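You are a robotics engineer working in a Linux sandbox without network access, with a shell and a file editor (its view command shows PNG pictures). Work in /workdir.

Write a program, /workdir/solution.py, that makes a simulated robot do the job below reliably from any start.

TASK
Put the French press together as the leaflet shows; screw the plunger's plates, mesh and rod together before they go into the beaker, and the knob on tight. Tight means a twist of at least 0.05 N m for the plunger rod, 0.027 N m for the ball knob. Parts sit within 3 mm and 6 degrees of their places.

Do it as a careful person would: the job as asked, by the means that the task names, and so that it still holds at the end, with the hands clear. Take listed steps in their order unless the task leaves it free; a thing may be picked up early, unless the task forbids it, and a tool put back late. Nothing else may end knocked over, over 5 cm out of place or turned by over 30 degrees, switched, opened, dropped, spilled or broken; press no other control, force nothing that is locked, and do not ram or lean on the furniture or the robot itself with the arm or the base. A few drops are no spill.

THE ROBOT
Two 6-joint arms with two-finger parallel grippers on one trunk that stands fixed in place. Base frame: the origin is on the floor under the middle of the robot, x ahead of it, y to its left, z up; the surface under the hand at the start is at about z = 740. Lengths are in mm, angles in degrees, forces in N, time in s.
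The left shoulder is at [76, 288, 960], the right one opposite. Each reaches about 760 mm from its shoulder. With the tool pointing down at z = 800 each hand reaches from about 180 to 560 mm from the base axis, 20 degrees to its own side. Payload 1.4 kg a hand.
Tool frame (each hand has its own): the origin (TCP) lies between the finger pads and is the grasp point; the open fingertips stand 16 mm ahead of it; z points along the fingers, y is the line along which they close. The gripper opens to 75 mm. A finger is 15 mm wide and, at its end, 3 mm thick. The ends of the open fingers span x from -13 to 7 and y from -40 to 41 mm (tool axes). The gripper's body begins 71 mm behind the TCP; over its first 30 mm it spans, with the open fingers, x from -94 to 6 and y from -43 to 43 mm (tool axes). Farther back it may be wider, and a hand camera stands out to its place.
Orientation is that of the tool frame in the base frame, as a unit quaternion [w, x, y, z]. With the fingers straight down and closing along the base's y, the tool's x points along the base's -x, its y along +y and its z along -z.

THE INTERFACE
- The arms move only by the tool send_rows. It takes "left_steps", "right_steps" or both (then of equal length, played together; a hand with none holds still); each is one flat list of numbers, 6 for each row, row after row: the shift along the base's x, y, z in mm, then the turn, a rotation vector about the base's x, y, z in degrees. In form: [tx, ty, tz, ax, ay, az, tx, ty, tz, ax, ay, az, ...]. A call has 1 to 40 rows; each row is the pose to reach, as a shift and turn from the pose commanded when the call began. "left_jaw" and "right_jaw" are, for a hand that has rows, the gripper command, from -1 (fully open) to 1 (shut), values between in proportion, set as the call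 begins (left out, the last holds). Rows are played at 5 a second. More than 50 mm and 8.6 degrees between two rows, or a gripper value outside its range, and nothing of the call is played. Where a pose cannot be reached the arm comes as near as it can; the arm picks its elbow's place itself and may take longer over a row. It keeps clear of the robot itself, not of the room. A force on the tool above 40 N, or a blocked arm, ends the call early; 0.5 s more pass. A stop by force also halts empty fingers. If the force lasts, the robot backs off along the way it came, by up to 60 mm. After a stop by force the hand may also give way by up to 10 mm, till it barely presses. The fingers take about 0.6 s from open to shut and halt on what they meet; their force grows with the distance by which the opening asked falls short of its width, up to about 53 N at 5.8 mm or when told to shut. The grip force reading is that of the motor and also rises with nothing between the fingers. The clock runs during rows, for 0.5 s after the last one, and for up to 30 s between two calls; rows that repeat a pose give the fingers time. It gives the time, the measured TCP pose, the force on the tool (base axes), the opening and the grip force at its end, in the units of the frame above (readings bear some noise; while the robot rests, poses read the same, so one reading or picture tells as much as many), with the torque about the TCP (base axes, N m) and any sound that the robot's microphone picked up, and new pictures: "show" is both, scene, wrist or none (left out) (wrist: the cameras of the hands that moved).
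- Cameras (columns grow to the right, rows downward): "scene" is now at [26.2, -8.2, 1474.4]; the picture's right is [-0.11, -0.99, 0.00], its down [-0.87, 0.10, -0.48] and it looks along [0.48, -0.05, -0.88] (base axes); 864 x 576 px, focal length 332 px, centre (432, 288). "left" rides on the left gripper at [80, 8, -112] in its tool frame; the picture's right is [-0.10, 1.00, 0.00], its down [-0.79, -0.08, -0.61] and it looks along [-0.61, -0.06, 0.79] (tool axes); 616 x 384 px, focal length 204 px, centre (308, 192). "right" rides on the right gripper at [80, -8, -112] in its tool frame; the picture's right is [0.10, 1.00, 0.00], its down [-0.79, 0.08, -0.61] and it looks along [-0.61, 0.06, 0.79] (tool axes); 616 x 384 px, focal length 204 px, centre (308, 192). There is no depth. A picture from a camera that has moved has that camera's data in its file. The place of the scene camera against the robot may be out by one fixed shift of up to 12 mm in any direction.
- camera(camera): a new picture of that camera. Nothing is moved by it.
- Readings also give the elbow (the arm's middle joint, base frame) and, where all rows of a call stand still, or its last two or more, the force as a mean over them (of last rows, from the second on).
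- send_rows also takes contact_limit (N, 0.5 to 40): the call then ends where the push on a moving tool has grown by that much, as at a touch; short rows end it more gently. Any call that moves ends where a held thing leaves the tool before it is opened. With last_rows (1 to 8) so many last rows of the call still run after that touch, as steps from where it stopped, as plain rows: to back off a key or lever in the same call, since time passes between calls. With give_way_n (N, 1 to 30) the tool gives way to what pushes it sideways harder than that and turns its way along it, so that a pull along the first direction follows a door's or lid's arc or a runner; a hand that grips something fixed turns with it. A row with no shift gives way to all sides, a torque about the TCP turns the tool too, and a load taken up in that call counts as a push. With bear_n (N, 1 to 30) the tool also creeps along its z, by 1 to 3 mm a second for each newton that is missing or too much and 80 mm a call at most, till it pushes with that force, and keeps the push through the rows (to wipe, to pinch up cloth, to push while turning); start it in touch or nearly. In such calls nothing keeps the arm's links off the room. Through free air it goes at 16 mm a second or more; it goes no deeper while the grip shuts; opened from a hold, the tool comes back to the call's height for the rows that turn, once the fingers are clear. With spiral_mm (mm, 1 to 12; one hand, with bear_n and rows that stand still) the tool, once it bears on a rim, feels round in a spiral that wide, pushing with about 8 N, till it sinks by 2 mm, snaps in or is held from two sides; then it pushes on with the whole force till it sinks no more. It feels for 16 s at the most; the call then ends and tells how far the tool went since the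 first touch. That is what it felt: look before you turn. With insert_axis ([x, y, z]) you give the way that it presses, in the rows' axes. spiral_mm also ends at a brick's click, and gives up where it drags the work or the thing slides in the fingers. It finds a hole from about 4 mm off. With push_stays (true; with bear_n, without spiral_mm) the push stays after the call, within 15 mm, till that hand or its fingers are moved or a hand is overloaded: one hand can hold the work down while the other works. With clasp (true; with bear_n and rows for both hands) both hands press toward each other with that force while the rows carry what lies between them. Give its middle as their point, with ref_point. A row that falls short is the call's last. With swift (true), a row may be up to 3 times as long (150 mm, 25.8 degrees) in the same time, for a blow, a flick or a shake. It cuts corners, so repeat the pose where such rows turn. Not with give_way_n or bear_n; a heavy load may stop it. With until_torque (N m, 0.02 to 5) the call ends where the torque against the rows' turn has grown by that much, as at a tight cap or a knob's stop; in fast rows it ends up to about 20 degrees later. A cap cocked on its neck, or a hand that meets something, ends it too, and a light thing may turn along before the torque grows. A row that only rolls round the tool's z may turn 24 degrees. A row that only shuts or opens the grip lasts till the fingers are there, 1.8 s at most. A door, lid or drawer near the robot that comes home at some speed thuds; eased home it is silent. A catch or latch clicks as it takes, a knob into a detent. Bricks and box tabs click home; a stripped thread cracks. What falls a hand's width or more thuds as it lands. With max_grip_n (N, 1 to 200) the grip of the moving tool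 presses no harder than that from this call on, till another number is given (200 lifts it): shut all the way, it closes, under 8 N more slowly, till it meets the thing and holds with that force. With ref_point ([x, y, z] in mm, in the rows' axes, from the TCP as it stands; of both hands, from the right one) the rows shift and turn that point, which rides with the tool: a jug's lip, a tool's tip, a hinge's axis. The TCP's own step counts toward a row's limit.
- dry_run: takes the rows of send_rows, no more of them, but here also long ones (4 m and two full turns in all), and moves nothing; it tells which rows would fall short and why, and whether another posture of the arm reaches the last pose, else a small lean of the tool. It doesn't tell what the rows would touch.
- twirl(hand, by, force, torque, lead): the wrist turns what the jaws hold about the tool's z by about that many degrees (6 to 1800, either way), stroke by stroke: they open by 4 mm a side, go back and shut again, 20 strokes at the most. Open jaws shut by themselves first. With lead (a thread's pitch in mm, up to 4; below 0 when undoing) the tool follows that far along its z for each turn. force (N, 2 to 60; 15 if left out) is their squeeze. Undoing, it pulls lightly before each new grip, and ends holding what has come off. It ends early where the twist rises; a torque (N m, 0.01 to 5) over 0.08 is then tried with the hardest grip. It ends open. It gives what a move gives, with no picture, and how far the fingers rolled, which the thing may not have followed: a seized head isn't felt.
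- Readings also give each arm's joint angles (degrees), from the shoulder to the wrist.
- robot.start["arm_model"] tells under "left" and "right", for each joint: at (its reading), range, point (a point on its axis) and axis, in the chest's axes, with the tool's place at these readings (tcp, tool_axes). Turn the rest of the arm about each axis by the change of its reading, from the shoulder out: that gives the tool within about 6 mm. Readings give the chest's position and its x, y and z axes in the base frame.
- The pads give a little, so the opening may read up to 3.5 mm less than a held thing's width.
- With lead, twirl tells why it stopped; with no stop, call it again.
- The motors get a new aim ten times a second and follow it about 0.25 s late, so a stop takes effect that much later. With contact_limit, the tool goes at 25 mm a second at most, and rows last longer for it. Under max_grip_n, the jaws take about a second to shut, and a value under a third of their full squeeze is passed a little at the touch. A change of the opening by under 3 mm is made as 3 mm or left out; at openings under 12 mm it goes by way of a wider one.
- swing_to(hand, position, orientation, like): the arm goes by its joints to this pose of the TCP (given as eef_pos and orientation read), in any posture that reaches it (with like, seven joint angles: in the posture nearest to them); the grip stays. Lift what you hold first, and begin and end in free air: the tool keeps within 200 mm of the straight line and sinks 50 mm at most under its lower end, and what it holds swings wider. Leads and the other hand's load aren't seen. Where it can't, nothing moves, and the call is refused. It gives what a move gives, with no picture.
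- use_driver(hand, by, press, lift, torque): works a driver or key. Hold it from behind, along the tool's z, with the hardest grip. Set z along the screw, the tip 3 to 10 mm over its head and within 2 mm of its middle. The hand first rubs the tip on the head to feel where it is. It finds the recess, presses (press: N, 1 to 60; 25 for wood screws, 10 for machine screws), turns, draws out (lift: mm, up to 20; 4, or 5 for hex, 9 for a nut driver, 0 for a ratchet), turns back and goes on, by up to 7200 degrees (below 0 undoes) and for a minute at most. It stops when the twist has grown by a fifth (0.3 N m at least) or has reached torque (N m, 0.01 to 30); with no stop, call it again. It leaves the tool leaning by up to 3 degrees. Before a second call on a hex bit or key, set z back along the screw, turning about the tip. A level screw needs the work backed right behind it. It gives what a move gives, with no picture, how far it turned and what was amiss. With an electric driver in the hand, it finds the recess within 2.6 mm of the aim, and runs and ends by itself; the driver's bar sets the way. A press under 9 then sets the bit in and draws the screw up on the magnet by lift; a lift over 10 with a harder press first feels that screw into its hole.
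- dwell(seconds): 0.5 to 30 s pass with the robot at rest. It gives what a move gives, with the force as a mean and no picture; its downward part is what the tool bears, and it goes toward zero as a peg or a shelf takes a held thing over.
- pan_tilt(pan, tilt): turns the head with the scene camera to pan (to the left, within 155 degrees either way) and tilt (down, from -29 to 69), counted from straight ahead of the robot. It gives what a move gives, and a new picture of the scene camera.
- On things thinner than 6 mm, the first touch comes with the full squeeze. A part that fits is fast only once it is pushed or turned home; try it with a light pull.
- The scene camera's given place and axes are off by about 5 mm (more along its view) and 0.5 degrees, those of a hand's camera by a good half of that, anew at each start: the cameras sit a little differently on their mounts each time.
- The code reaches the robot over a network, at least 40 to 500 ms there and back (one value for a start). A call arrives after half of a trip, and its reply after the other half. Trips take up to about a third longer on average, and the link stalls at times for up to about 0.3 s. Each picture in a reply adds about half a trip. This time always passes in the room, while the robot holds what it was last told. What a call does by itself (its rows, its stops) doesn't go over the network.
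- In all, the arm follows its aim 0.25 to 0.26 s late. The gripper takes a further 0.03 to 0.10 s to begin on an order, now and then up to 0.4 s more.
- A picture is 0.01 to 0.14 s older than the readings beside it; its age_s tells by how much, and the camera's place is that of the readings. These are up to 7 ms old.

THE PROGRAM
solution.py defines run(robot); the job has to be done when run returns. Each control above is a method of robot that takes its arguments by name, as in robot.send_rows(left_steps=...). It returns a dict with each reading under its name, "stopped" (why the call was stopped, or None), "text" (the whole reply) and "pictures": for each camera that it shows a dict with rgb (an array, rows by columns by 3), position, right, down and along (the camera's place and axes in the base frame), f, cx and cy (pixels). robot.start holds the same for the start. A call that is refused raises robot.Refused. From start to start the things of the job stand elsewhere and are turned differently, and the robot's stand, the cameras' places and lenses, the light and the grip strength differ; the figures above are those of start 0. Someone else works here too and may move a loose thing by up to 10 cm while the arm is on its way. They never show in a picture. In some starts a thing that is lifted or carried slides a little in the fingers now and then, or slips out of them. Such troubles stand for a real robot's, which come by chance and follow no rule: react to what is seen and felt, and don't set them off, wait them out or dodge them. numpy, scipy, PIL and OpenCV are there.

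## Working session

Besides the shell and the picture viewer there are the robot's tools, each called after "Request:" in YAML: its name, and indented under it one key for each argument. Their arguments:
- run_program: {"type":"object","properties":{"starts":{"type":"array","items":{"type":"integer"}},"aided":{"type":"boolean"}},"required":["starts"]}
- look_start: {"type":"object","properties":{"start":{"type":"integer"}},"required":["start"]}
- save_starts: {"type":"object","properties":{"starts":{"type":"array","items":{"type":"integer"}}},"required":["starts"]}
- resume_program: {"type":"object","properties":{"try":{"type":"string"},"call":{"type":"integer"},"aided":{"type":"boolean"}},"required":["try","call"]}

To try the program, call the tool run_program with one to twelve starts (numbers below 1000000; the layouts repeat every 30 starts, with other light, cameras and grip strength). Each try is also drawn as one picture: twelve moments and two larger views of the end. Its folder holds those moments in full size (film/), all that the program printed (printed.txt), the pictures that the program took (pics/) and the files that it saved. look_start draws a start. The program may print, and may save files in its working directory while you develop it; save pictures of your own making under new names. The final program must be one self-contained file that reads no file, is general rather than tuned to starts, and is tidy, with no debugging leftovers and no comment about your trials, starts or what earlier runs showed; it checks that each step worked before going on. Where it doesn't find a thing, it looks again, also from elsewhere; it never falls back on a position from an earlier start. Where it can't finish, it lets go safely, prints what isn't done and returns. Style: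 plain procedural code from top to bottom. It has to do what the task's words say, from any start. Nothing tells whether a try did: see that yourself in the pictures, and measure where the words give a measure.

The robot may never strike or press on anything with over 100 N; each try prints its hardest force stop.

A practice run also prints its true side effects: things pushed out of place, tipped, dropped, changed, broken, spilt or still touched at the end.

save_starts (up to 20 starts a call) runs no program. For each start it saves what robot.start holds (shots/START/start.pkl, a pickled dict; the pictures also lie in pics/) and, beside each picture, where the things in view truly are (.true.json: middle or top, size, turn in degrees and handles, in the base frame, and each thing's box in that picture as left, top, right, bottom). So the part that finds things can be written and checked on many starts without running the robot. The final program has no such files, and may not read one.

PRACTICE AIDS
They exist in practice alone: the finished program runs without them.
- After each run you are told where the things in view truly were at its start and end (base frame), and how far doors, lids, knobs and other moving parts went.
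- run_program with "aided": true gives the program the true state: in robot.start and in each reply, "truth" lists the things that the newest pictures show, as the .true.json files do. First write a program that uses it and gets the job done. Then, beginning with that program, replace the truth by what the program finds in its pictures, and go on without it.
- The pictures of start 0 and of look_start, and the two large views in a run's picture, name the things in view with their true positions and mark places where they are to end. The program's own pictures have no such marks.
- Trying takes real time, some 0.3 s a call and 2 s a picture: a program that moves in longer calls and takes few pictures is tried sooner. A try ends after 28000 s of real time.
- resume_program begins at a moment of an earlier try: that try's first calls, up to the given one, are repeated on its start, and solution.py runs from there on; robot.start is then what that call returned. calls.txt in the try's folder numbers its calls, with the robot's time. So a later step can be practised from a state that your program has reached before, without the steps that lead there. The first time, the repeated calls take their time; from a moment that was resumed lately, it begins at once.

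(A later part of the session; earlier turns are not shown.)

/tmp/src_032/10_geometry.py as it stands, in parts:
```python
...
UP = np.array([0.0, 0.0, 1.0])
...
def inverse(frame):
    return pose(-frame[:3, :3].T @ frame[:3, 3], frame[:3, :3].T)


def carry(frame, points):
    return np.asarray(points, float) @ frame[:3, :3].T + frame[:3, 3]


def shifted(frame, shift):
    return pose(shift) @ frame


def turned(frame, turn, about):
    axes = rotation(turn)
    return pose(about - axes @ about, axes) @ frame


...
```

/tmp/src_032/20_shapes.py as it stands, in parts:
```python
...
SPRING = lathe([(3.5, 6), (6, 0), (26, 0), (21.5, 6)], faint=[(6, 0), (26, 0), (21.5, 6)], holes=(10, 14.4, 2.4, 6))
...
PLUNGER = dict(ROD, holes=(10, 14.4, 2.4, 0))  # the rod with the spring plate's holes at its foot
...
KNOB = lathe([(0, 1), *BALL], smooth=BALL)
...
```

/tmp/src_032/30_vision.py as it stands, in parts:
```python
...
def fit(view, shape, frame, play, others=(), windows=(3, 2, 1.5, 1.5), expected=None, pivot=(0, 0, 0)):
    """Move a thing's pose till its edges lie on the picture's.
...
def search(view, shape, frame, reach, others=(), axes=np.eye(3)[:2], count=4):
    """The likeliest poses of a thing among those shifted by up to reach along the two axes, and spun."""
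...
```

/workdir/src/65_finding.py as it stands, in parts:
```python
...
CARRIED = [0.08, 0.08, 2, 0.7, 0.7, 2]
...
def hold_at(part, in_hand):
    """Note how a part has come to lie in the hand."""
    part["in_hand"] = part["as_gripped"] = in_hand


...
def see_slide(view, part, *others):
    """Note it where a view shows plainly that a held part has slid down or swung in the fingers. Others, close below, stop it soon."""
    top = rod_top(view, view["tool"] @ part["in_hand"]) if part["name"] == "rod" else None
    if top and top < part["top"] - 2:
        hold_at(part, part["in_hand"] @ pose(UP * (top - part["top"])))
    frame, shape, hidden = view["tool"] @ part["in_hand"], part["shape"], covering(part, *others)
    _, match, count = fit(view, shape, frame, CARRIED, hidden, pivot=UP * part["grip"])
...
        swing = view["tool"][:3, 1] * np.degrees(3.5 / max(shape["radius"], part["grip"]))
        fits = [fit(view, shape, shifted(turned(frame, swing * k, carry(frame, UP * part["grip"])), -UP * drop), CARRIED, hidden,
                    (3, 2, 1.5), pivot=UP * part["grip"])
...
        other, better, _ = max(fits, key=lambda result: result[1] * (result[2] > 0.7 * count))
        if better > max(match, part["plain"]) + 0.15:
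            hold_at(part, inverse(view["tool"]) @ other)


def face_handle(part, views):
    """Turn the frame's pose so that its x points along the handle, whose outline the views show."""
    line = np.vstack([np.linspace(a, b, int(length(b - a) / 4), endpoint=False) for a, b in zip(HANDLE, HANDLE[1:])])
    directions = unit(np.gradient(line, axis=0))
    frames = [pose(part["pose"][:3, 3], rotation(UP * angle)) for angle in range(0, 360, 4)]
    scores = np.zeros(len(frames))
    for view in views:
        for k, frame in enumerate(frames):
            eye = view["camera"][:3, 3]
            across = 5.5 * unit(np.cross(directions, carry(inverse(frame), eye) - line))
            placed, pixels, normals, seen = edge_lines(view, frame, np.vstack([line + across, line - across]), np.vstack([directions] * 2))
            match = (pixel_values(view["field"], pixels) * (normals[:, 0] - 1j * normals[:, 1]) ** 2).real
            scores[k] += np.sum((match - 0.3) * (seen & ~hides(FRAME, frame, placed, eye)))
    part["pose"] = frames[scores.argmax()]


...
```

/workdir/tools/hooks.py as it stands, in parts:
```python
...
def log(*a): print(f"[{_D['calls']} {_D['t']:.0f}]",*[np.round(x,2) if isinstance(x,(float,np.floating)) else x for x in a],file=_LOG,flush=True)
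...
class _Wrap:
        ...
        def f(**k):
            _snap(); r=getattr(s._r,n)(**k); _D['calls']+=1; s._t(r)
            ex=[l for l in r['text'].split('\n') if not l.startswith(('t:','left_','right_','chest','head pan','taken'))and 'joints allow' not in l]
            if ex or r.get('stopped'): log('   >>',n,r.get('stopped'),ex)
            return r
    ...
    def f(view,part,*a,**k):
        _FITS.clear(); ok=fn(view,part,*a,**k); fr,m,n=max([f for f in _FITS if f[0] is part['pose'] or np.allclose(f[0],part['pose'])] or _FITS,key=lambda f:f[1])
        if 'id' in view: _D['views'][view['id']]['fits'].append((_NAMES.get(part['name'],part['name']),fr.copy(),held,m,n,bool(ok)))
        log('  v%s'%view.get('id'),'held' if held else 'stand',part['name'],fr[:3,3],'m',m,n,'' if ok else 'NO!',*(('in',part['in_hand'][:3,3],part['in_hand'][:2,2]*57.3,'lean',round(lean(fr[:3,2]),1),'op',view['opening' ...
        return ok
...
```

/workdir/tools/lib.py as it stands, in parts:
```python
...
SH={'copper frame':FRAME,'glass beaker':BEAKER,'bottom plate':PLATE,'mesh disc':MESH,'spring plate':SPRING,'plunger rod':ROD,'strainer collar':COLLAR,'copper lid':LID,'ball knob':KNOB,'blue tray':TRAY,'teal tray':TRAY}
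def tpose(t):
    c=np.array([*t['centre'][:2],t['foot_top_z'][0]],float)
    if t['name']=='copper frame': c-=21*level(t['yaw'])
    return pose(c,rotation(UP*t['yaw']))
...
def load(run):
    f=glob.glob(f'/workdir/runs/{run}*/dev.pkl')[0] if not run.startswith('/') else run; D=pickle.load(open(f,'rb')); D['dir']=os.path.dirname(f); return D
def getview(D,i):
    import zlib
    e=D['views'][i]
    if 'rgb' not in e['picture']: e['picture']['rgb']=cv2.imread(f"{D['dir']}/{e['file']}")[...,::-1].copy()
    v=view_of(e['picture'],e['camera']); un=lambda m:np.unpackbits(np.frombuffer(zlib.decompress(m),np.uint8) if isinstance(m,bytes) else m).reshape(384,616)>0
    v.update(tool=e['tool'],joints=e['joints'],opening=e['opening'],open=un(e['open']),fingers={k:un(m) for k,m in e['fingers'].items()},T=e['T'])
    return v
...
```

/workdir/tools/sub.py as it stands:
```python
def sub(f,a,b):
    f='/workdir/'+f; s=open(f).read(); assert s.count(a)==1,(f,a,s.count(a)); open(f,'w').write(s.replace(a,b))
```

View /workdir/view/a.png

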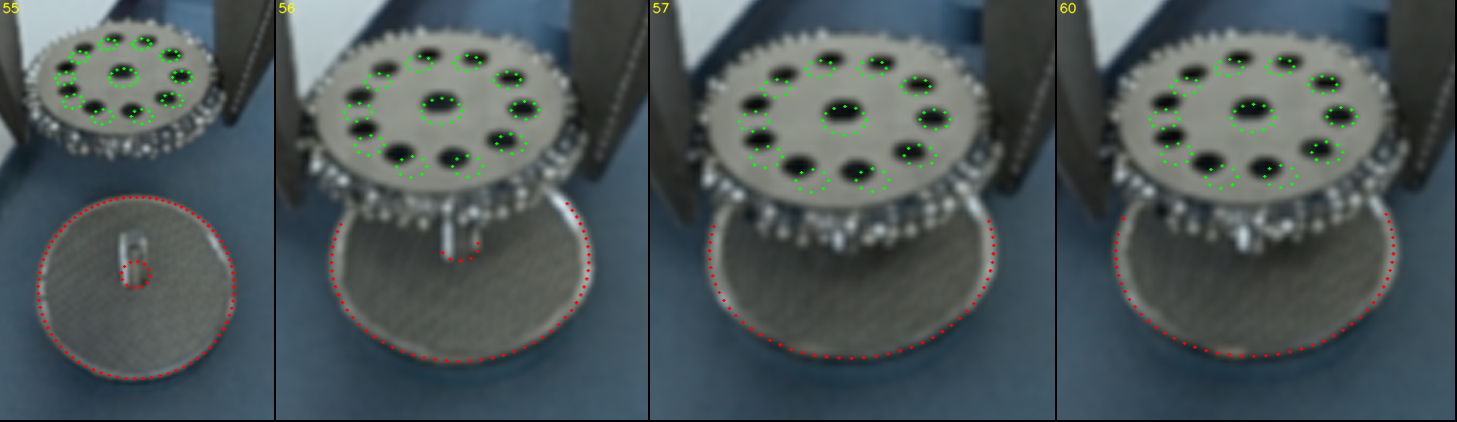

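```bash
cd /workdir && cat > /tmp/hslide.py <<'EOF'
exec(open('/workdir/tools/lib.py').read())
PL={'copper frame':(.28,89),'glass beaker':(.25,104),'mesh disc':(.48,1),'spring plate':(.46,3),'strainer collar':(.28,21),'copper lid':(.44,12),'ball knob':(.38,12.3)}
runs=sorted(glob.glob('/workdir/runs/029_*')+glob.glob('/workdir/runs/03[1246]_*'))[int(sys.argv[1])::2]; n=0
for r in runs:
    try: D=load(r+'/dev.pkl')
    except Exception: continue
    last=None; cnt={}
    for i,e in enumerate(D['views']):
        held=[f for f in e['fits'] if f[2] and f[0] in PL]
        if not held: continue
        nm,fr,_,m,c,ok=held[-1]; plain,grip=PL[nm]
        if m>=plain+0.2 or cnt.get(nm,0)>=2: continue
        st=[f for f in e['fits'] if not f[2]]; hid=[(SH[f[0]],f[1]) for f in st]
        v=getview(D,i); n+=1
        fits=[fit(v,SH[nm],s,CARRIED,hid,(3,2,1.5),pivot=UP*grip) for s in search(v,SH[nm],fr,6,hid)]
        o,b,_=max(fits,key=lambda x:x[1]*(x[2]>0.7*c))
        if b>max(m,plain)+0.15:
            cnt[nm]=cnt.get(nm,0)+1
            t=tpose(e['T'][nm])[:3,3]; off=(tpose(e['T'][st[0][0]])-st[0][1])[:3,3] if st else 0
            print(r[14:],i,nm,'m %.2f>%.2f'%(m,b),'err',fr[:3,3]+off-t,'>',o[:3,3]+off-t,bool(st),flush=True)
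print(n)
EOF
python3 /tmp/hslide.py 0 > /tmp/h0 & python3 /tmp/hslide.py 1 > /tmp/h1; wait; cat /tmp/h0 /tmp/h1
```

```text
029_start73 130 ball knob m 0.49>0.83 err [ 0.24 -0.99  2.28] > [ 0.24 -0.23  2.1 ] True
029_start73 131 ball knob m 0.49>0.78 err [ 0.13 -1.05  2.07] > [ 0.12 -0.3   1.83] True
029_start75 46 mesh disc m 0.65>0.82 err [ 1.1  -0.33  0.71] > [ 0.36 -0.34  1.14] True
029_start79 25 copper frame m 0.34>0.51 err [ 1.96  1.25 -0.01] > [ 1.49 -1.07 -0.04] False
029_start79 59 spring plate m 0.54>0.90 err [-3.34 -2.05  3.94] > [-2.5  -2.05  3.55] True
029_start79 60 spring plate m 0.60>0.80 err [-3.77 -1.87  2.79] > [-2.92 -1.87  2.28] True
029_start81 45 mesh disc m 0.46>0.70 err [ 0.11 -0.31  1.03] > [-0.64 -0.32  1.48] True
029_start81 47 mesh disc m 0.56>0.73 err [-0.91  0.34  0.3 ] > [-1.66  0.34  0.82] True
029_start81 125 ball knob m 0.23>0.85 err [ 61.95 -29.24  26.44] > [ 58.94 -29.99  24.06] True
029_start81 132 ball knob m 0.22>0.90 err [ 322.21  -24.23 -127.69] > [ 319.96  -24.23 -130.07] True
031_start100 121 copper lid m 0.57>0.76 err [-0.77  2.89  0.01] > [-0.64  2.89  0.66] False
031_start100 135 ball knob m 0.53>0.80 err [0.16 0.32 0.97] > [ 0.16 -1.17  2.92] True
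031_start92 25 copper frame m 0.42>0.60 err [ 0.97  0.32 -0.  ] > [-2.18  0.9   0.18] False
031_start92 45 mesh disc m 0.67>0.90 err [5.65 2.22 0.82] > [3.4  1.47 2.25] False
031_start92 46 mesh disc m 0.61>0.88 err [ 1.6  -0.23 -0.07] > [-0.65 -0.24  0.03] True
031_start94 59 spring plate m 0.37>0.65 err [ 0.07 -0.12  0.54] > [ 0.07 -0.13  0.47] True
031_start94 60 spring plate m 0.36>0.67 err [ 0.71 -0.2   0.3 ] > [ 0.71 -0.21  0.35] True
031_start96 46 mesh disc m 0.51>0.72 err [ 1.38 -0.36  1.59] > [2.13 0.39 1.35] True
031_start98 43 mesh disc m 0.52>0.77 err [ 1.02  1.62 -0.  ] > [ 2.74  0.75 -0.25] False
031_start98 45 mesh disc m 0.53>0.76 err [0.35 2.06 1.36] > [-1.37 -0.51  1.32] True
032_start102 26 copper frame m 0.42>0.59 err [3.33 1.93 1.57] > [ 2.67 -0.81  1.33] False
032_start104 25 copper frame m 0.22>0.51 err [ 2.48  5.49 -0.02] > [-2.52  4.08  0.14] False
032_start104 26 copper frame m 0.26>0.49 err [2.14 5.99 1.56] > [-3.    3.93  2.28] False
032_start108 29 copper frame m 0.24>0.45 err [1.54 3.38 1.34] > [ 2.15 -0.92  1.53] False
032_start95 25 copper frame m 0.29>0.74 err [ 2.48  2.75 -0.01] > [-0.33  1.61 -0.19] False
034_start103 51 mesh disc m 0.49>0.65 err [ 1.3   0.04 -0.26] > [ 2.05  0.04 -1.01] True
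034_start111 50 spring plate m 0.28>0.81 err [-0.88  2.07 -2.  ] > [ 2.86 -0.94 -2.27] False
034_start111 51 spring plate m 0.25>0.64 err [ 0.1   0.88 -2.88] > [ 3.86 -2.11 -3.19] False
034_start115 123 copper lid m 0.55>0.81 err [-3.55  3.56  0.  ] > [-3.38  3.52  0.79] False
034_start115 134 ball knob m 0.45>0.63 err [0.71 0.39 0.4 ] > [ 0.71 -2.6   1.96] True
034_start115 135 ball knob m 0.53>0.71 err [ 0.67  0.8  -0.08] > [ 1.42  0.8  -0.11] True
036_start120 43 mesh disc m 0.54>0.82 err [-0.67 -0.23  0.49] > [-2.91 -0.97  3.04] True
036_start120 123 copper lid m 0.58>0.82 err [-1.21 -0.1   0.  ] > [-1.92 -0.82  2.19] False
036_start122 25 copper frame m 0.33>0.51 err [2.94 0.02 0.99] > [-0.75  0.82  0.71] False
036_start122 26 copper frame m 0.27>0.53 err [2.3  0.73 2.39] > [-2.32  0.2   3.41] False
036_start124 45 mesh disc m 0.51>0.67 err [3.39 0.65 0.64] > [1.89 0.65 1.45] False
036_start126 48 mesh disc m 0.64>0.79 err [0.26 0.47 0.38] > [-0.49  0.47  1.02] True
036_start126 138 ball knob m 0.51>0.87 err [ 0.29 -0.48  2.29] > [-0.57 -3.05  5.19] True
036_start128 145 ball knob m 0.58>0.77 err [1.02 0.39 1.67] > [ 0.16 -1.32  3.28] True
260
029_start67 25 copper frame m 0.34>0.80 err [1.52 0.02 0.  ] > [-0.86 -0.97 -0.77] False
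029_start67 126 ball knob m 0.13>0.62 err [-1.85 -0.06 -2.  ] > [-0.99 -0.92 -1.02] False
029_start70 25 copper frame m 0.43>0.67 err [0.24 3.69 1.  ] > [-1.02  3.67  1.74] False
029_start70 114 copper lid m 0.49>0.77 err [-0.66  2.03  0.01] > [-0.48  2.03  1.02] False
029_start70 126 ball knob m 0.51>0.82 err [1.23 0.84 0.84] > [ 0.48 -0.66  2.47] True
029_start74 41 mesh disc m 0.51>0.75 err [0.84 1.61 0.  ] > [0.85 1.6  0.91] False
029_start74 46 mesh disc m 0.47>0.73 err [-0.33  0.27  1.29] > [-1.08 -0.47  2.11] True
029_start74 129 ball knob m 0.40>0.56 err [1.   0.16 2.63] > [ 0.25 -1.34  3.7 ] True
029_start77 142 ball knob m 0.53>0.74 err [-2.71  3.81  1.12] > [-3.57  2.96  2.56] False
029_start77 143 ball knob m 0.51>0.70 err [-0.69  0.08  2.07] > [-1.54 -0.78  2.95] True
029_start80 25 copper frame m 0.38>0.54 err [ 2.97  0.36 -0.01] > [ 0.7  -1.64  0.67] False
031_start101 25 copper frame m 0.30>0.53 err [ 3.94 -2.6  -0.01] > [-1.91 -1.57  0.28] False
031_start101 26 copper frame m 0.30>0.60 err [ 2.03 -1.93  2.59] > [-3.82 -1.09  2.95] False
031_start101 32 glass beaker m 0.35>0.55 err [4.29 0.92 0.  ] > [-1.    2.16  0.88] False
031_start101 44 mesh disc m 0.62>0.85 err [-0.8  -1.35  0.01] > [-0.79 -0.5   0.84] False
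031_start101 47 mesh disc m 0.59>0.78 err [-0.89 -0.73  2.28] > [-0.89  0.13  2.12] True
031_start91 122 copper lid m 0.49>0.65 err [-0.6   0.82  0.01] > [-0.45  0.01  1.  ] False
031_start93 107 strainer collar m 0.38>0.54 err [-0.96 -2.49  0.98] > [-0.06 -1.67 -0.27] False
031_start93 109 strainer collar m 0.38>0.59 err [-0.16 -2.16  2.15] > [-0.15 -0.27  0.66] True
031_start97 33 glass beaker m 0.39>0.58 err [ 0.64  0.57 -0.01] > [0.05 0.3  0.41] False
031_start97 41 mesh disc m 0.51>0.76 err [-0.78 -2.61 -0.  ] > [-3.02 -2.61  0.42] False
031_start97 42 mesh disc m 0.60>0.75 err [-0.82 -3.42 -0.5 ] > [-3.39 -3.42  0.52] False
031_start97 53 spring plate m 0.30>0.77 err [-4.18 -3.68 -4.  ] > [-1.17 -6.68 -3.96] False
031_start97 54 spring plate m 0.35>0.70 err [-3.61 -4.64 -4.1 ] > [-2.11 -5.39 -1.29] False
032_start103 44 mesh disc m 0.36>0.65 err [0.33 1.28 0.54] > [-1.17 -0.96  1.31] True
032_start103 162 ball knob m 0.51>0.68 err [3.09 1.1  3.54] > [2.34 1.11 4.18] True
032_start103 165 ball knob m 0.58>0.81 err [1.22 0.55 1.47] > [-0.28 -0.19  3.36] True
032_start105 32 glass beaker m 0.42>0.66 err [ 4.18  2.87 -0.  ] > [-0.65  4.94 -1.04] False
032_start105 33 glass beaker m 0.41>0.58 err [ 6.54  3.09 -0.08] > [2.26 5.04 0.96] False
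032_start107 25 copper frame m 0.26>0.49 err [-0.39 -5.27 -0.01] > [-3.19 -5.23 -0.32] False
032_start81 25 copper frame m 0.36>0.55 err [1.23 0.46 1.  ] > [-2.27  0.68  0.43] False
032_start97 44 mesh disc m 0.56>0.76 err [-3.25 -2.95  0.01] > [-3.25 -2.95  0.52] False
032_start97 133 ball knob m 0.52>0.81 err [ 0.78 -0.43  3.07] > [0.78 0.43 2.75] True
034_start106 26 copper frame m 0.26>0.51 err [ 6.7  -0.14  1.82] > [2.35 3.55 2.79] False
034_start106 127 ball knob m 0.54>0.72 err [-1.16  0.28  1.17] > [0.33 0.28 0.65] True
034_start110 25 copper frame m 0.35>0.57 err [ 3.9  -0.36 -0.01] > [ 1.07 -2.65  0.05] False
034_start114 25 copper frame m 0.39>0.55 err [ 1.71 -1.99  0.  ] > [-1.58 -1.43  0.86] False
034_start114 47 mesh disc m 0.59>0.78 err [1.86 0.28 0.56] > [ 2.61  1.02 -0.27] True
034_start95 25 copper frame m 0.31>0.46 err [5.54 3.04 1.01] > [-1.08  4.19  1.61] False
034_start95 27 copper frame m 0.28>0.47 err [4.56 3.99 3.17] > [-3.05  3.21  3.37] False
034_start95 125 ball knob m 0.48>0.83 err [0.31 0.4  2.6 ] > [-0.44 -1.09  4.31] True
036_start119 79 copper frame m 0.24>0.47 err [1.77 4.71 3.17] > [-2.36  2.54  4.27] False
036_start121 130 ball knob m 0.56>0.73 err [-0.87  0.43  0.4 ] > [-3.11 -0.32  2.82] False
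036_start125 48 mesh disc m 0.65>0.84 err [-0.12  0.4   1.03] > [-0.97  0.4   1.87] True
036_start125 49 mesh disc m 0.68>0.84 err [-0.19 -0.38  0.87] > [-1.04 -0.38  1.7 ] True
036_start125 117 copper lid m 0.58>0.83 err [-0.6   1.95  0.01] > [-0.47  1.93  0.61] False
036_start125 127 ball knob m 0.45>0.65 err [-1.17  1.58  1.1 ] > [-2.67  1.58  3.24] False
036_start125 128 ball knob m 0.40>0.59 err [ 0.61 -1.25  1.29] > [-0.14 -2.    2.79] True
036_start127 44 mesh disc m 0.63>0.83 err [-3.01 -3.63  0.01] > [-3.   -3.63  0.38] False
036_start127 45 mesh disc m 0.64>0.81 err [-2.83 -2.77  1.07] > [-2.82 -2.76  1.16] False
036_start131 25 copper frame m 0.28>0.44 err [ 4.27 -2.78  1.01] > [-1.35 -2.07  1.66] False
036_start131 27 copper frame m 0.31>0.50 err [ 1.86 -5.    3.09] > [-2.94 -2.4   3.56] False
036_start131 55 spring plate m 0.38>0.95 err [-3.05 -1.24  1.23] > [-0.79  0.22  0.88] True
036_start131 56 spring plate m 0.37>0.96 err [-2.51 -1.52  0.92] > [-0.25 -0.06  0.59] True
036_start131 144 strainer collar m 0.29>0.49 err [-1.45  5.9  -0.  ] > [-1.78  5.88 -0.72] False
298
```

```bash
cd /workdir && python3 - <<'EOF'
exec(open('tools/sub.py').read())
s=open('src/65_finding.py').read()
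a=s.index("        fits = [fit(view, shape, shifted(turned(frame, swing * k"); b=s.index("\n\ndef face_handle")
s=s[:a]+'''        slid = [shifted(turned(frame, swing * k, carry(frame, UP * part["grip"])), -UP * drop)
                for k in ([0] if shape is KNOB or shape is PLUNGER else range(-3, 4)) for drop in range(0, 9 if others else part["slack"] + 7, 4)]
        rolled = search(view, shape, frame, 6, hidden) if shape is SPRING else [frame]
        for starts in (slid, rolled):
            fits = [fit(view, shape, start, CARRIED, hidden, (3, 2, 1.5), pivot=UP * part["grip"]) for start in starts]
            other, better, _ = max(fits, key=lambda result: result[1] * (result[2] > 0.7 * count))
            if better > max(match, part["plain"]) + 0.15:
                hold_at(part, inverse(view["tool"]) @ other)
                break
'''+s[b:]
s=s.replace("a held part has slid down or swung in the fingers. Others, close below, stop it soon.","a held part has slid down, swung or rolled in the fingers. Others, close below, stop it soon.")
open('src/65_finding.py','w').write(s)
EOF
sed -n '/^def see_slide/,/^def face/p' src/65_finding.py; cat exp/drops.py; cat /tmp/dropviews.py | head -40; python3 tools/slips.py 036 | tail
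```

```text
def see_slide(view, part, *others):
    """Note it where a view shows plainly that a held part has slid down, swung or rolled in the fingers. Others, close below, stop it soon."""
    top = rod_top(view, view["tool"] @ part["in_hand"]) if part["name"] == "rod" else None
    if top and top < part["top"] - 2:
        hold_at(part, part["in_hand"] @ pose(UP * (top - part["top"])))
    frame, shape, hidden = view["tool"] @ part["in_hand"], part["shape"], covering(part, *others)
    _, match, count = fit(view, shape, frame, CARRIED, hidden, pivot=UP * part["grip"])
    if match < part["plain"] + 0.2 and shape is not ROD:
        swing = view["tool"][:3, 1] * np.degrees(3.5 / max(shape["radius"], part["grip"]))
        slid = [shifted(turned(frame, swing * k, carry(frame, UP * part["grip"])), -UP * drop)
                for k in ([0] if shape is KNOB or shape is PLUNGER else range(-3, 4)) for drop in range(0, 9 if others else part["slack"] + 7, 4)]
        rolled = search(view, shape, frame, 6, hidden) if shape is SPRING else [frame]
        for starts in (slid, rolled):
            fits = [fit(view, shape, start, CARRIED, hidden, (3, 2, 1.5), pivot=UP * part["grip"]) for start in starts]
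            other, better, _ = max(fits, key=lambda result: result[1] * (result[2] > 0.7 * count))
            if better > max(match, part["plain"]) + 0.15:
                hold_at(part, inverse(view["tool"]) @ other)
                break


def face_handle(part, views):
_CUT=[None]
_plain_send=send
def send(arm,path,*a,**k):
    if _CUT[0] is not None and arm['load']:
        if len(path)>=_CUT[0]:
            _plain_send(arm,path[:max(1,_CUT[0])]); _CUT[0]=None
            log('DROP at',carry(tool_pose(arm),arm['load']['in_hand'][:3,3]))
            _plain_send(arm,[arm['aim']]*4,opening=min(75,arm['opening']+10))
            raise Mishap('forced drop')
        _CUT[0]-=len(path)
    return _plain_send(arm,path,*a,**k)
def run(robot):
    job=new_job(robot); survey(job); fetch_frame(job)
    rng=np.random.default_rng(int(abs(robot.start['left_eef_pos'][0])*100))
    F=job['frame']; P=job['bottom plate']
    for name,side,guide,mouth,seat in [('beaker','right',F,98,10),('collar','right',F,186,118),('lid','right',F,186,136),('knob','right',F,186,176),('spring plate','left',P,30,12),('mesh','left',P,30,10),('rod','left',P,30,18)]:
        arm=job[side]; part=job[name]
        try:
            clear_away(job['left' if side=='right' else 'right'])
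            _CUT[0]=int(rng.integers(5,{'left':18,'right':30}[side]))
            take(job,arm,part,spot(guide,mouth+15)); bring(job,arm,0,guide,mouth,seat)
            _CUT[0]=1; send(arm,[arm['aim']])
        except Mishap as e:
            _CUT[0]=None; arm['load']=None
            robot.dwell(seconds=2)
            for k in (0,1): 
                here=tool_pose(arm)[:3,3]; travel(arm,facing(arm,[*(here[:2]-[60*k,0]),985]),apart_from(job),opening=75,look=True)
            robot.camera(camera='scene')
            log('OUT',name,str(e)[:20],'|',truth(name))
            part['pose']=None
    for a in ('left','right'): clear_away(job[a])
    robot.camera(camera='scene')
    for n in ['beaker','collar','lid','knob','spring plate','mesh','rod']: log('END',n,truth(n))
exec(open('/workdir/tools/lib.py').read())
import re
N={'beaker':'glass beaker','collar':'strainer collar','lid':'copper lid','knob':'ball knob','spring plate':'spring plate','mesh':'mesh disc','rod':'plunger rod'}
def cases():
    for run in sorted(glob.glob('/workdir/runs/030_*')):
        D=load(os.path.basename(run))
        for l in open(run+'/log.txt'):
            m=re.match(r'\[(\d+) \d+\] OUT (.*?) (forced|the )',l)
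            if m:
                c=int(m.group(1)); ids=[i for i,v in enumerate(D['views']) if v['call']<=c][-2:]
                yield D,os.path.basename(run)[-2:],m.group(2),ids,D['views'][ids[-1]]['T'][N[m.group(2)]]
if __name__=='__main__':
    ims=[]
    for D,s,n,ids,t in cases():
        if n in sys.argv[1:] and t['tilt']>5:
            v=getview(D,ids[0]); c=project(v,np.array(t['centre'],float)); h={'knob':20,'rod':70,'beaker':70}.get(n,36); size=200
            im=cv2.warpAffine(v['image'],np.array([[2*h/size,0,c[0]-h],[0,2*h/size,c[1]-h]]),(size,size),flags=cv2.INTER_CUBIC|cv2.WARP_INVERSE_MAP)
            ims.append(label(np.ascontiguousarray((255*(np.clip(im,0,255)/255)**.75).astype(np.uint8)[::-1,::-1,::-1]),f"{s} {n[:6]} t{t['tilt']}"))
    cv2.imwrite('/workdir/view/a.png',sheet(ims,1650))
036_start120 beaker v34f [-1 -1  0] y0 t1>8; beaker v35 [0 0 0] y0 t8>1; lid v125f [0 0 0] y-1 t1>6; lid v126 [0 0 0] y0 t6>0; knob v137f [-1 -1  0] y-0 t1>6; knob v138 [0 0 0] y-0 t6>1
036_start121 collar v111f [0 0 1] y-0 t1>6; collar v112f [0 0 0] y-0 t6>0
036_start122 beaker v34f [-1  1  0] y0 t1>6; beaker v35 [0 1 0] y0 t6>1; lid v133f [-1  4  1] y-1 t0>5; lid v134 [0 0 0] y1 t5>0
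036_start123 beaker v34f [ 0  1 -1] y-1 t1>6; beaker v35 [-1  0  0] y1 t6>1; lid v115f [-1  0 -1] y-0 t0>6; lid v116 [ 0  0 -1] y-0 t6>1; knob v127f [-1  0 -1] y-0 t1>6; knob v128 [0 0 0] y1 t6>1
036_start124 disc v47 [ 1 -1  0] y0 t0>7; lid v122 [-1  1  0] y-0 t5>0; knob v131f [ 0 -1  0] y0 t1>6; knob v132 [ 1  0 -1] y-0 t6>1
036_start125 
036_start126 
036_start127 beaker v35 [ 0 -1 -1] y-0 t5>0; collar v110f [ 0 -1  0] y1 t1>6; collar v111f [-1  0  0] y-0 t6>0; lid v122f [-1 -1  0] y-1 t0>6; lid v123 [ 0  0 -1] y1 t6>1
036_start128 collar v120f [0 1 0] y5 t3>1; lid v128f [1 0 0] y-0 t0>5; lid v129 [-1  0 -1] y1 t5>0; knob v138f [1 1 0] y0 t1>10; knob v139 [-1  0  0] y0 t10>4
036_start131 beaker v34f [-2 -2 -5] y0 t1>1; plate v55f [5 1 1] y-7 t1>1; rod v102f [ 1 -2  0] y-0 t0>5; collar v146f [ 0  2 -7] y-0 t1>0; lid v155f [-3 -4 -4] y-0 t1>6; lid v156 [ 0 -1 -1] y0 t6>0
```

```bash
cd /workdir && for f in runs/02[789]_*/log.txt runs/03[1246]_*/log.txt; do awk -v n=$(echo $f | cut -d/ -f2) '/SURVEY/{p=1} p&&/ find /{printf "%s %s\n", n, $0}' $f | cut -c1-150 | awk '!s[$5$6]++'; done; python3 - <<'EOF'
import glob,re,numpy as np
for f in sorted(glob.glob('/workdir/runs/02[789]_*/log.txt')+glob.glob('/workdir/runs/03[1246]_*/log.txt')):
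    first={}
    for l in open(f):
        m=re.search(r'(?:find|stand) ([a-z ]+?) (?:True|False|\[).*\| (\S+) (\S+) (\S+) t',l)
        if m:
            t=np.array([m[2],m[3]],float)
            if 'find' in l and m[1] not in first: first[m[1]]=t
            elif m[1] in first and first[m[1]] is not None and 'stand' in l:
                if np.linalg.norm(t-first[m[1]])>6: print(f[14:27],m[1],first[m[1]],t)
                first[m[1]]=None
EOF
```

```text
027_start12 [62 178] find frame True [23, 24] [486.6 -89.7 740. ] | 483 -90 740 t0 y-43
027_start18 [178 387] find mesh True [56, 57] [381.2 245.3 754. ] | -142 173 46 t0 y-119
028_start31 [519 918] find lid True [137, 138] [ 418.8 -397.8  744. ] | 419 -400 744 t0 y-101
028_start32 [63 182] find frame True [23, 24] [ 519.4 -107.8  740. ] | 520 -106 740 t0 y51
028_start33 [473 899] find knob True [127, 128] [ 464.1 -232.9  744. ] | 467 -234 744 t0 y-74
028_start39 [502 1074] find knob True [130, 131] [ 402.1 -294.1  744. ] | 402 -293 744 t0 y-121
028_start48 [130 305] find mesh False [45, 46]  | 404 239 754 t0 y-71
028_start57 [439 867] find lid True [115, 116] [ 416.2 -299.9  744. ] | 419 -300 744 t0 y-126
028_start58 [350 760] find frame True [100, 101] [383.8 -35.6 740. ] | 384 -30 740 t0 y-57
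029_start75 [387 751] find collar True [102, 103] [ 544.8 -241.5  744. ] | 547 -244 744 t0 y-92
029_start77 [95 221] find beaker True [33, 34] [ 522.6 -305.4  744. ] | 523 -305 744 t0 y-101
029_start81 [429 815] find knob True [118, 119] [ 362.6 -213.3  744. ] | 363 -214 740 t166 y49
029_start81 [439 842] find lid False [126, 127]  | 618 -50 740 t180 y-132
031_start92 [505 1012] find knob True [132, 133] [ 404.1 -325.6  744. ] | 405 -328 744 t0 y-38
031_start93 [384 760] find collar True [101, 102] [ 496.  -261.6  744. ] | 496 -260 744 t0 y-94
031_start95 [517 1021] find collar True [129, 130] [244.6 -26.6 740. ] | 313 -31 758 t0 y-107
031_start98 [558 1063] find knob True [139, 140] [ 426.9 -287.   744. ] | 427 -287 744 t0 y-136
032_start103 [620 1106] find knob True [155, 156] [ 412.6 -351.3  744. ] | 414 -352 744 t0 y-107
032_start105 [546 987] find lid True [138, 139] [ 499.4 -331.7  744. ] | 503 -336 744 t0 y-92
032_start108 [417 834] find lid True [111, 112] [ 458.4 -353.1  744. ] | 459 -353 744 t0 y-94
032_start48 [447 914] find lid True [119, 120] [ 489.9 -339.6  744. ] | 491 -337 744 t0 y-135
032_start81 [91 211] find beaker True [34, 35] [ 441.6 -344.8  744. ] | 442 -346 744 t0 y-85
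032_start81 [108 243] find beaker False [41, 42]  | 423 -696 -9 t90 y101
032_start97 [62 172] find frame True [23, 24] [ 400.5 -133.   740. ] | 400 -133 740 t0 y78
034_start110 [411 863] find collar True [108, 109] [ 516.9 -291.4  744. ] | 517 -289 744 t0 y-91
034_start111 [224 459] find rod True [71, 72] [402.8 237.3 768. ] | 331 249 733 t101 y-102
034_start111 [232 483] find rod False [77, 78]  | 331 249 733 t101 y-102
034_start112 [380 881] find collar True [103, 104] [ 394.5 -367.4  744. ] | 396 -367 744 t0 y-88
034_start113 [62 175] find frame True [23, 24] [406.3  -2.4 740. ] | 408 -2 740 t0 y135
036_start120 [459 967] find lid True [118, 119] [ 464.  -266.5  744. ] | 465 -266 744 t0 y-84
036_start126 [432 820] find collar True [110, 111] [ 476.1 -289.1  744. ] | 479 -292 744 t0 y-97
027_start12/l frame [ 465. -159.] [ 480. -101.]
028_start32/l frame [534. -55.] [ 520. -106.]
028_start57/l lid [ 338. -276.] [ 391. -292.]
029_start81/l knob [ 346. -249.] [ 363. -214.]
031_start92/l knob [ 388. -254.] [ 398. -297.]
031_start93/l collar [ 492. -195.] [ 495. -243.]
032_start105/ lid [ 447. -337.] [ 498. -336.]
032_start108/ lid [ 395. -349.] [ 459. -353.]
032_start97/l frame [ 467. -133.] [ 417. -133.]
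034_start113/ frame [484. -18.] [424.  -6.]
036_start120/ lid [ 374. -300.] [ 424. -282.]
```

```bash
cd /workdir; wc -l src/*.py; ls runs | tail -5
```

```text
   80 src/10_geometry.py
  123 src/20_shapes.py
  140 src/30_vision.py
  104 src/40_arm.py
  201 src/50_motion.py
  113 src/60_survey.py
  191 src/65_finding.py
  309 src/70_skills.py
  179 src/80_job.py
   65 src/90_run.py
 1505 total
036_start125
036_start126
036_start127
036_start128
036_start131
```

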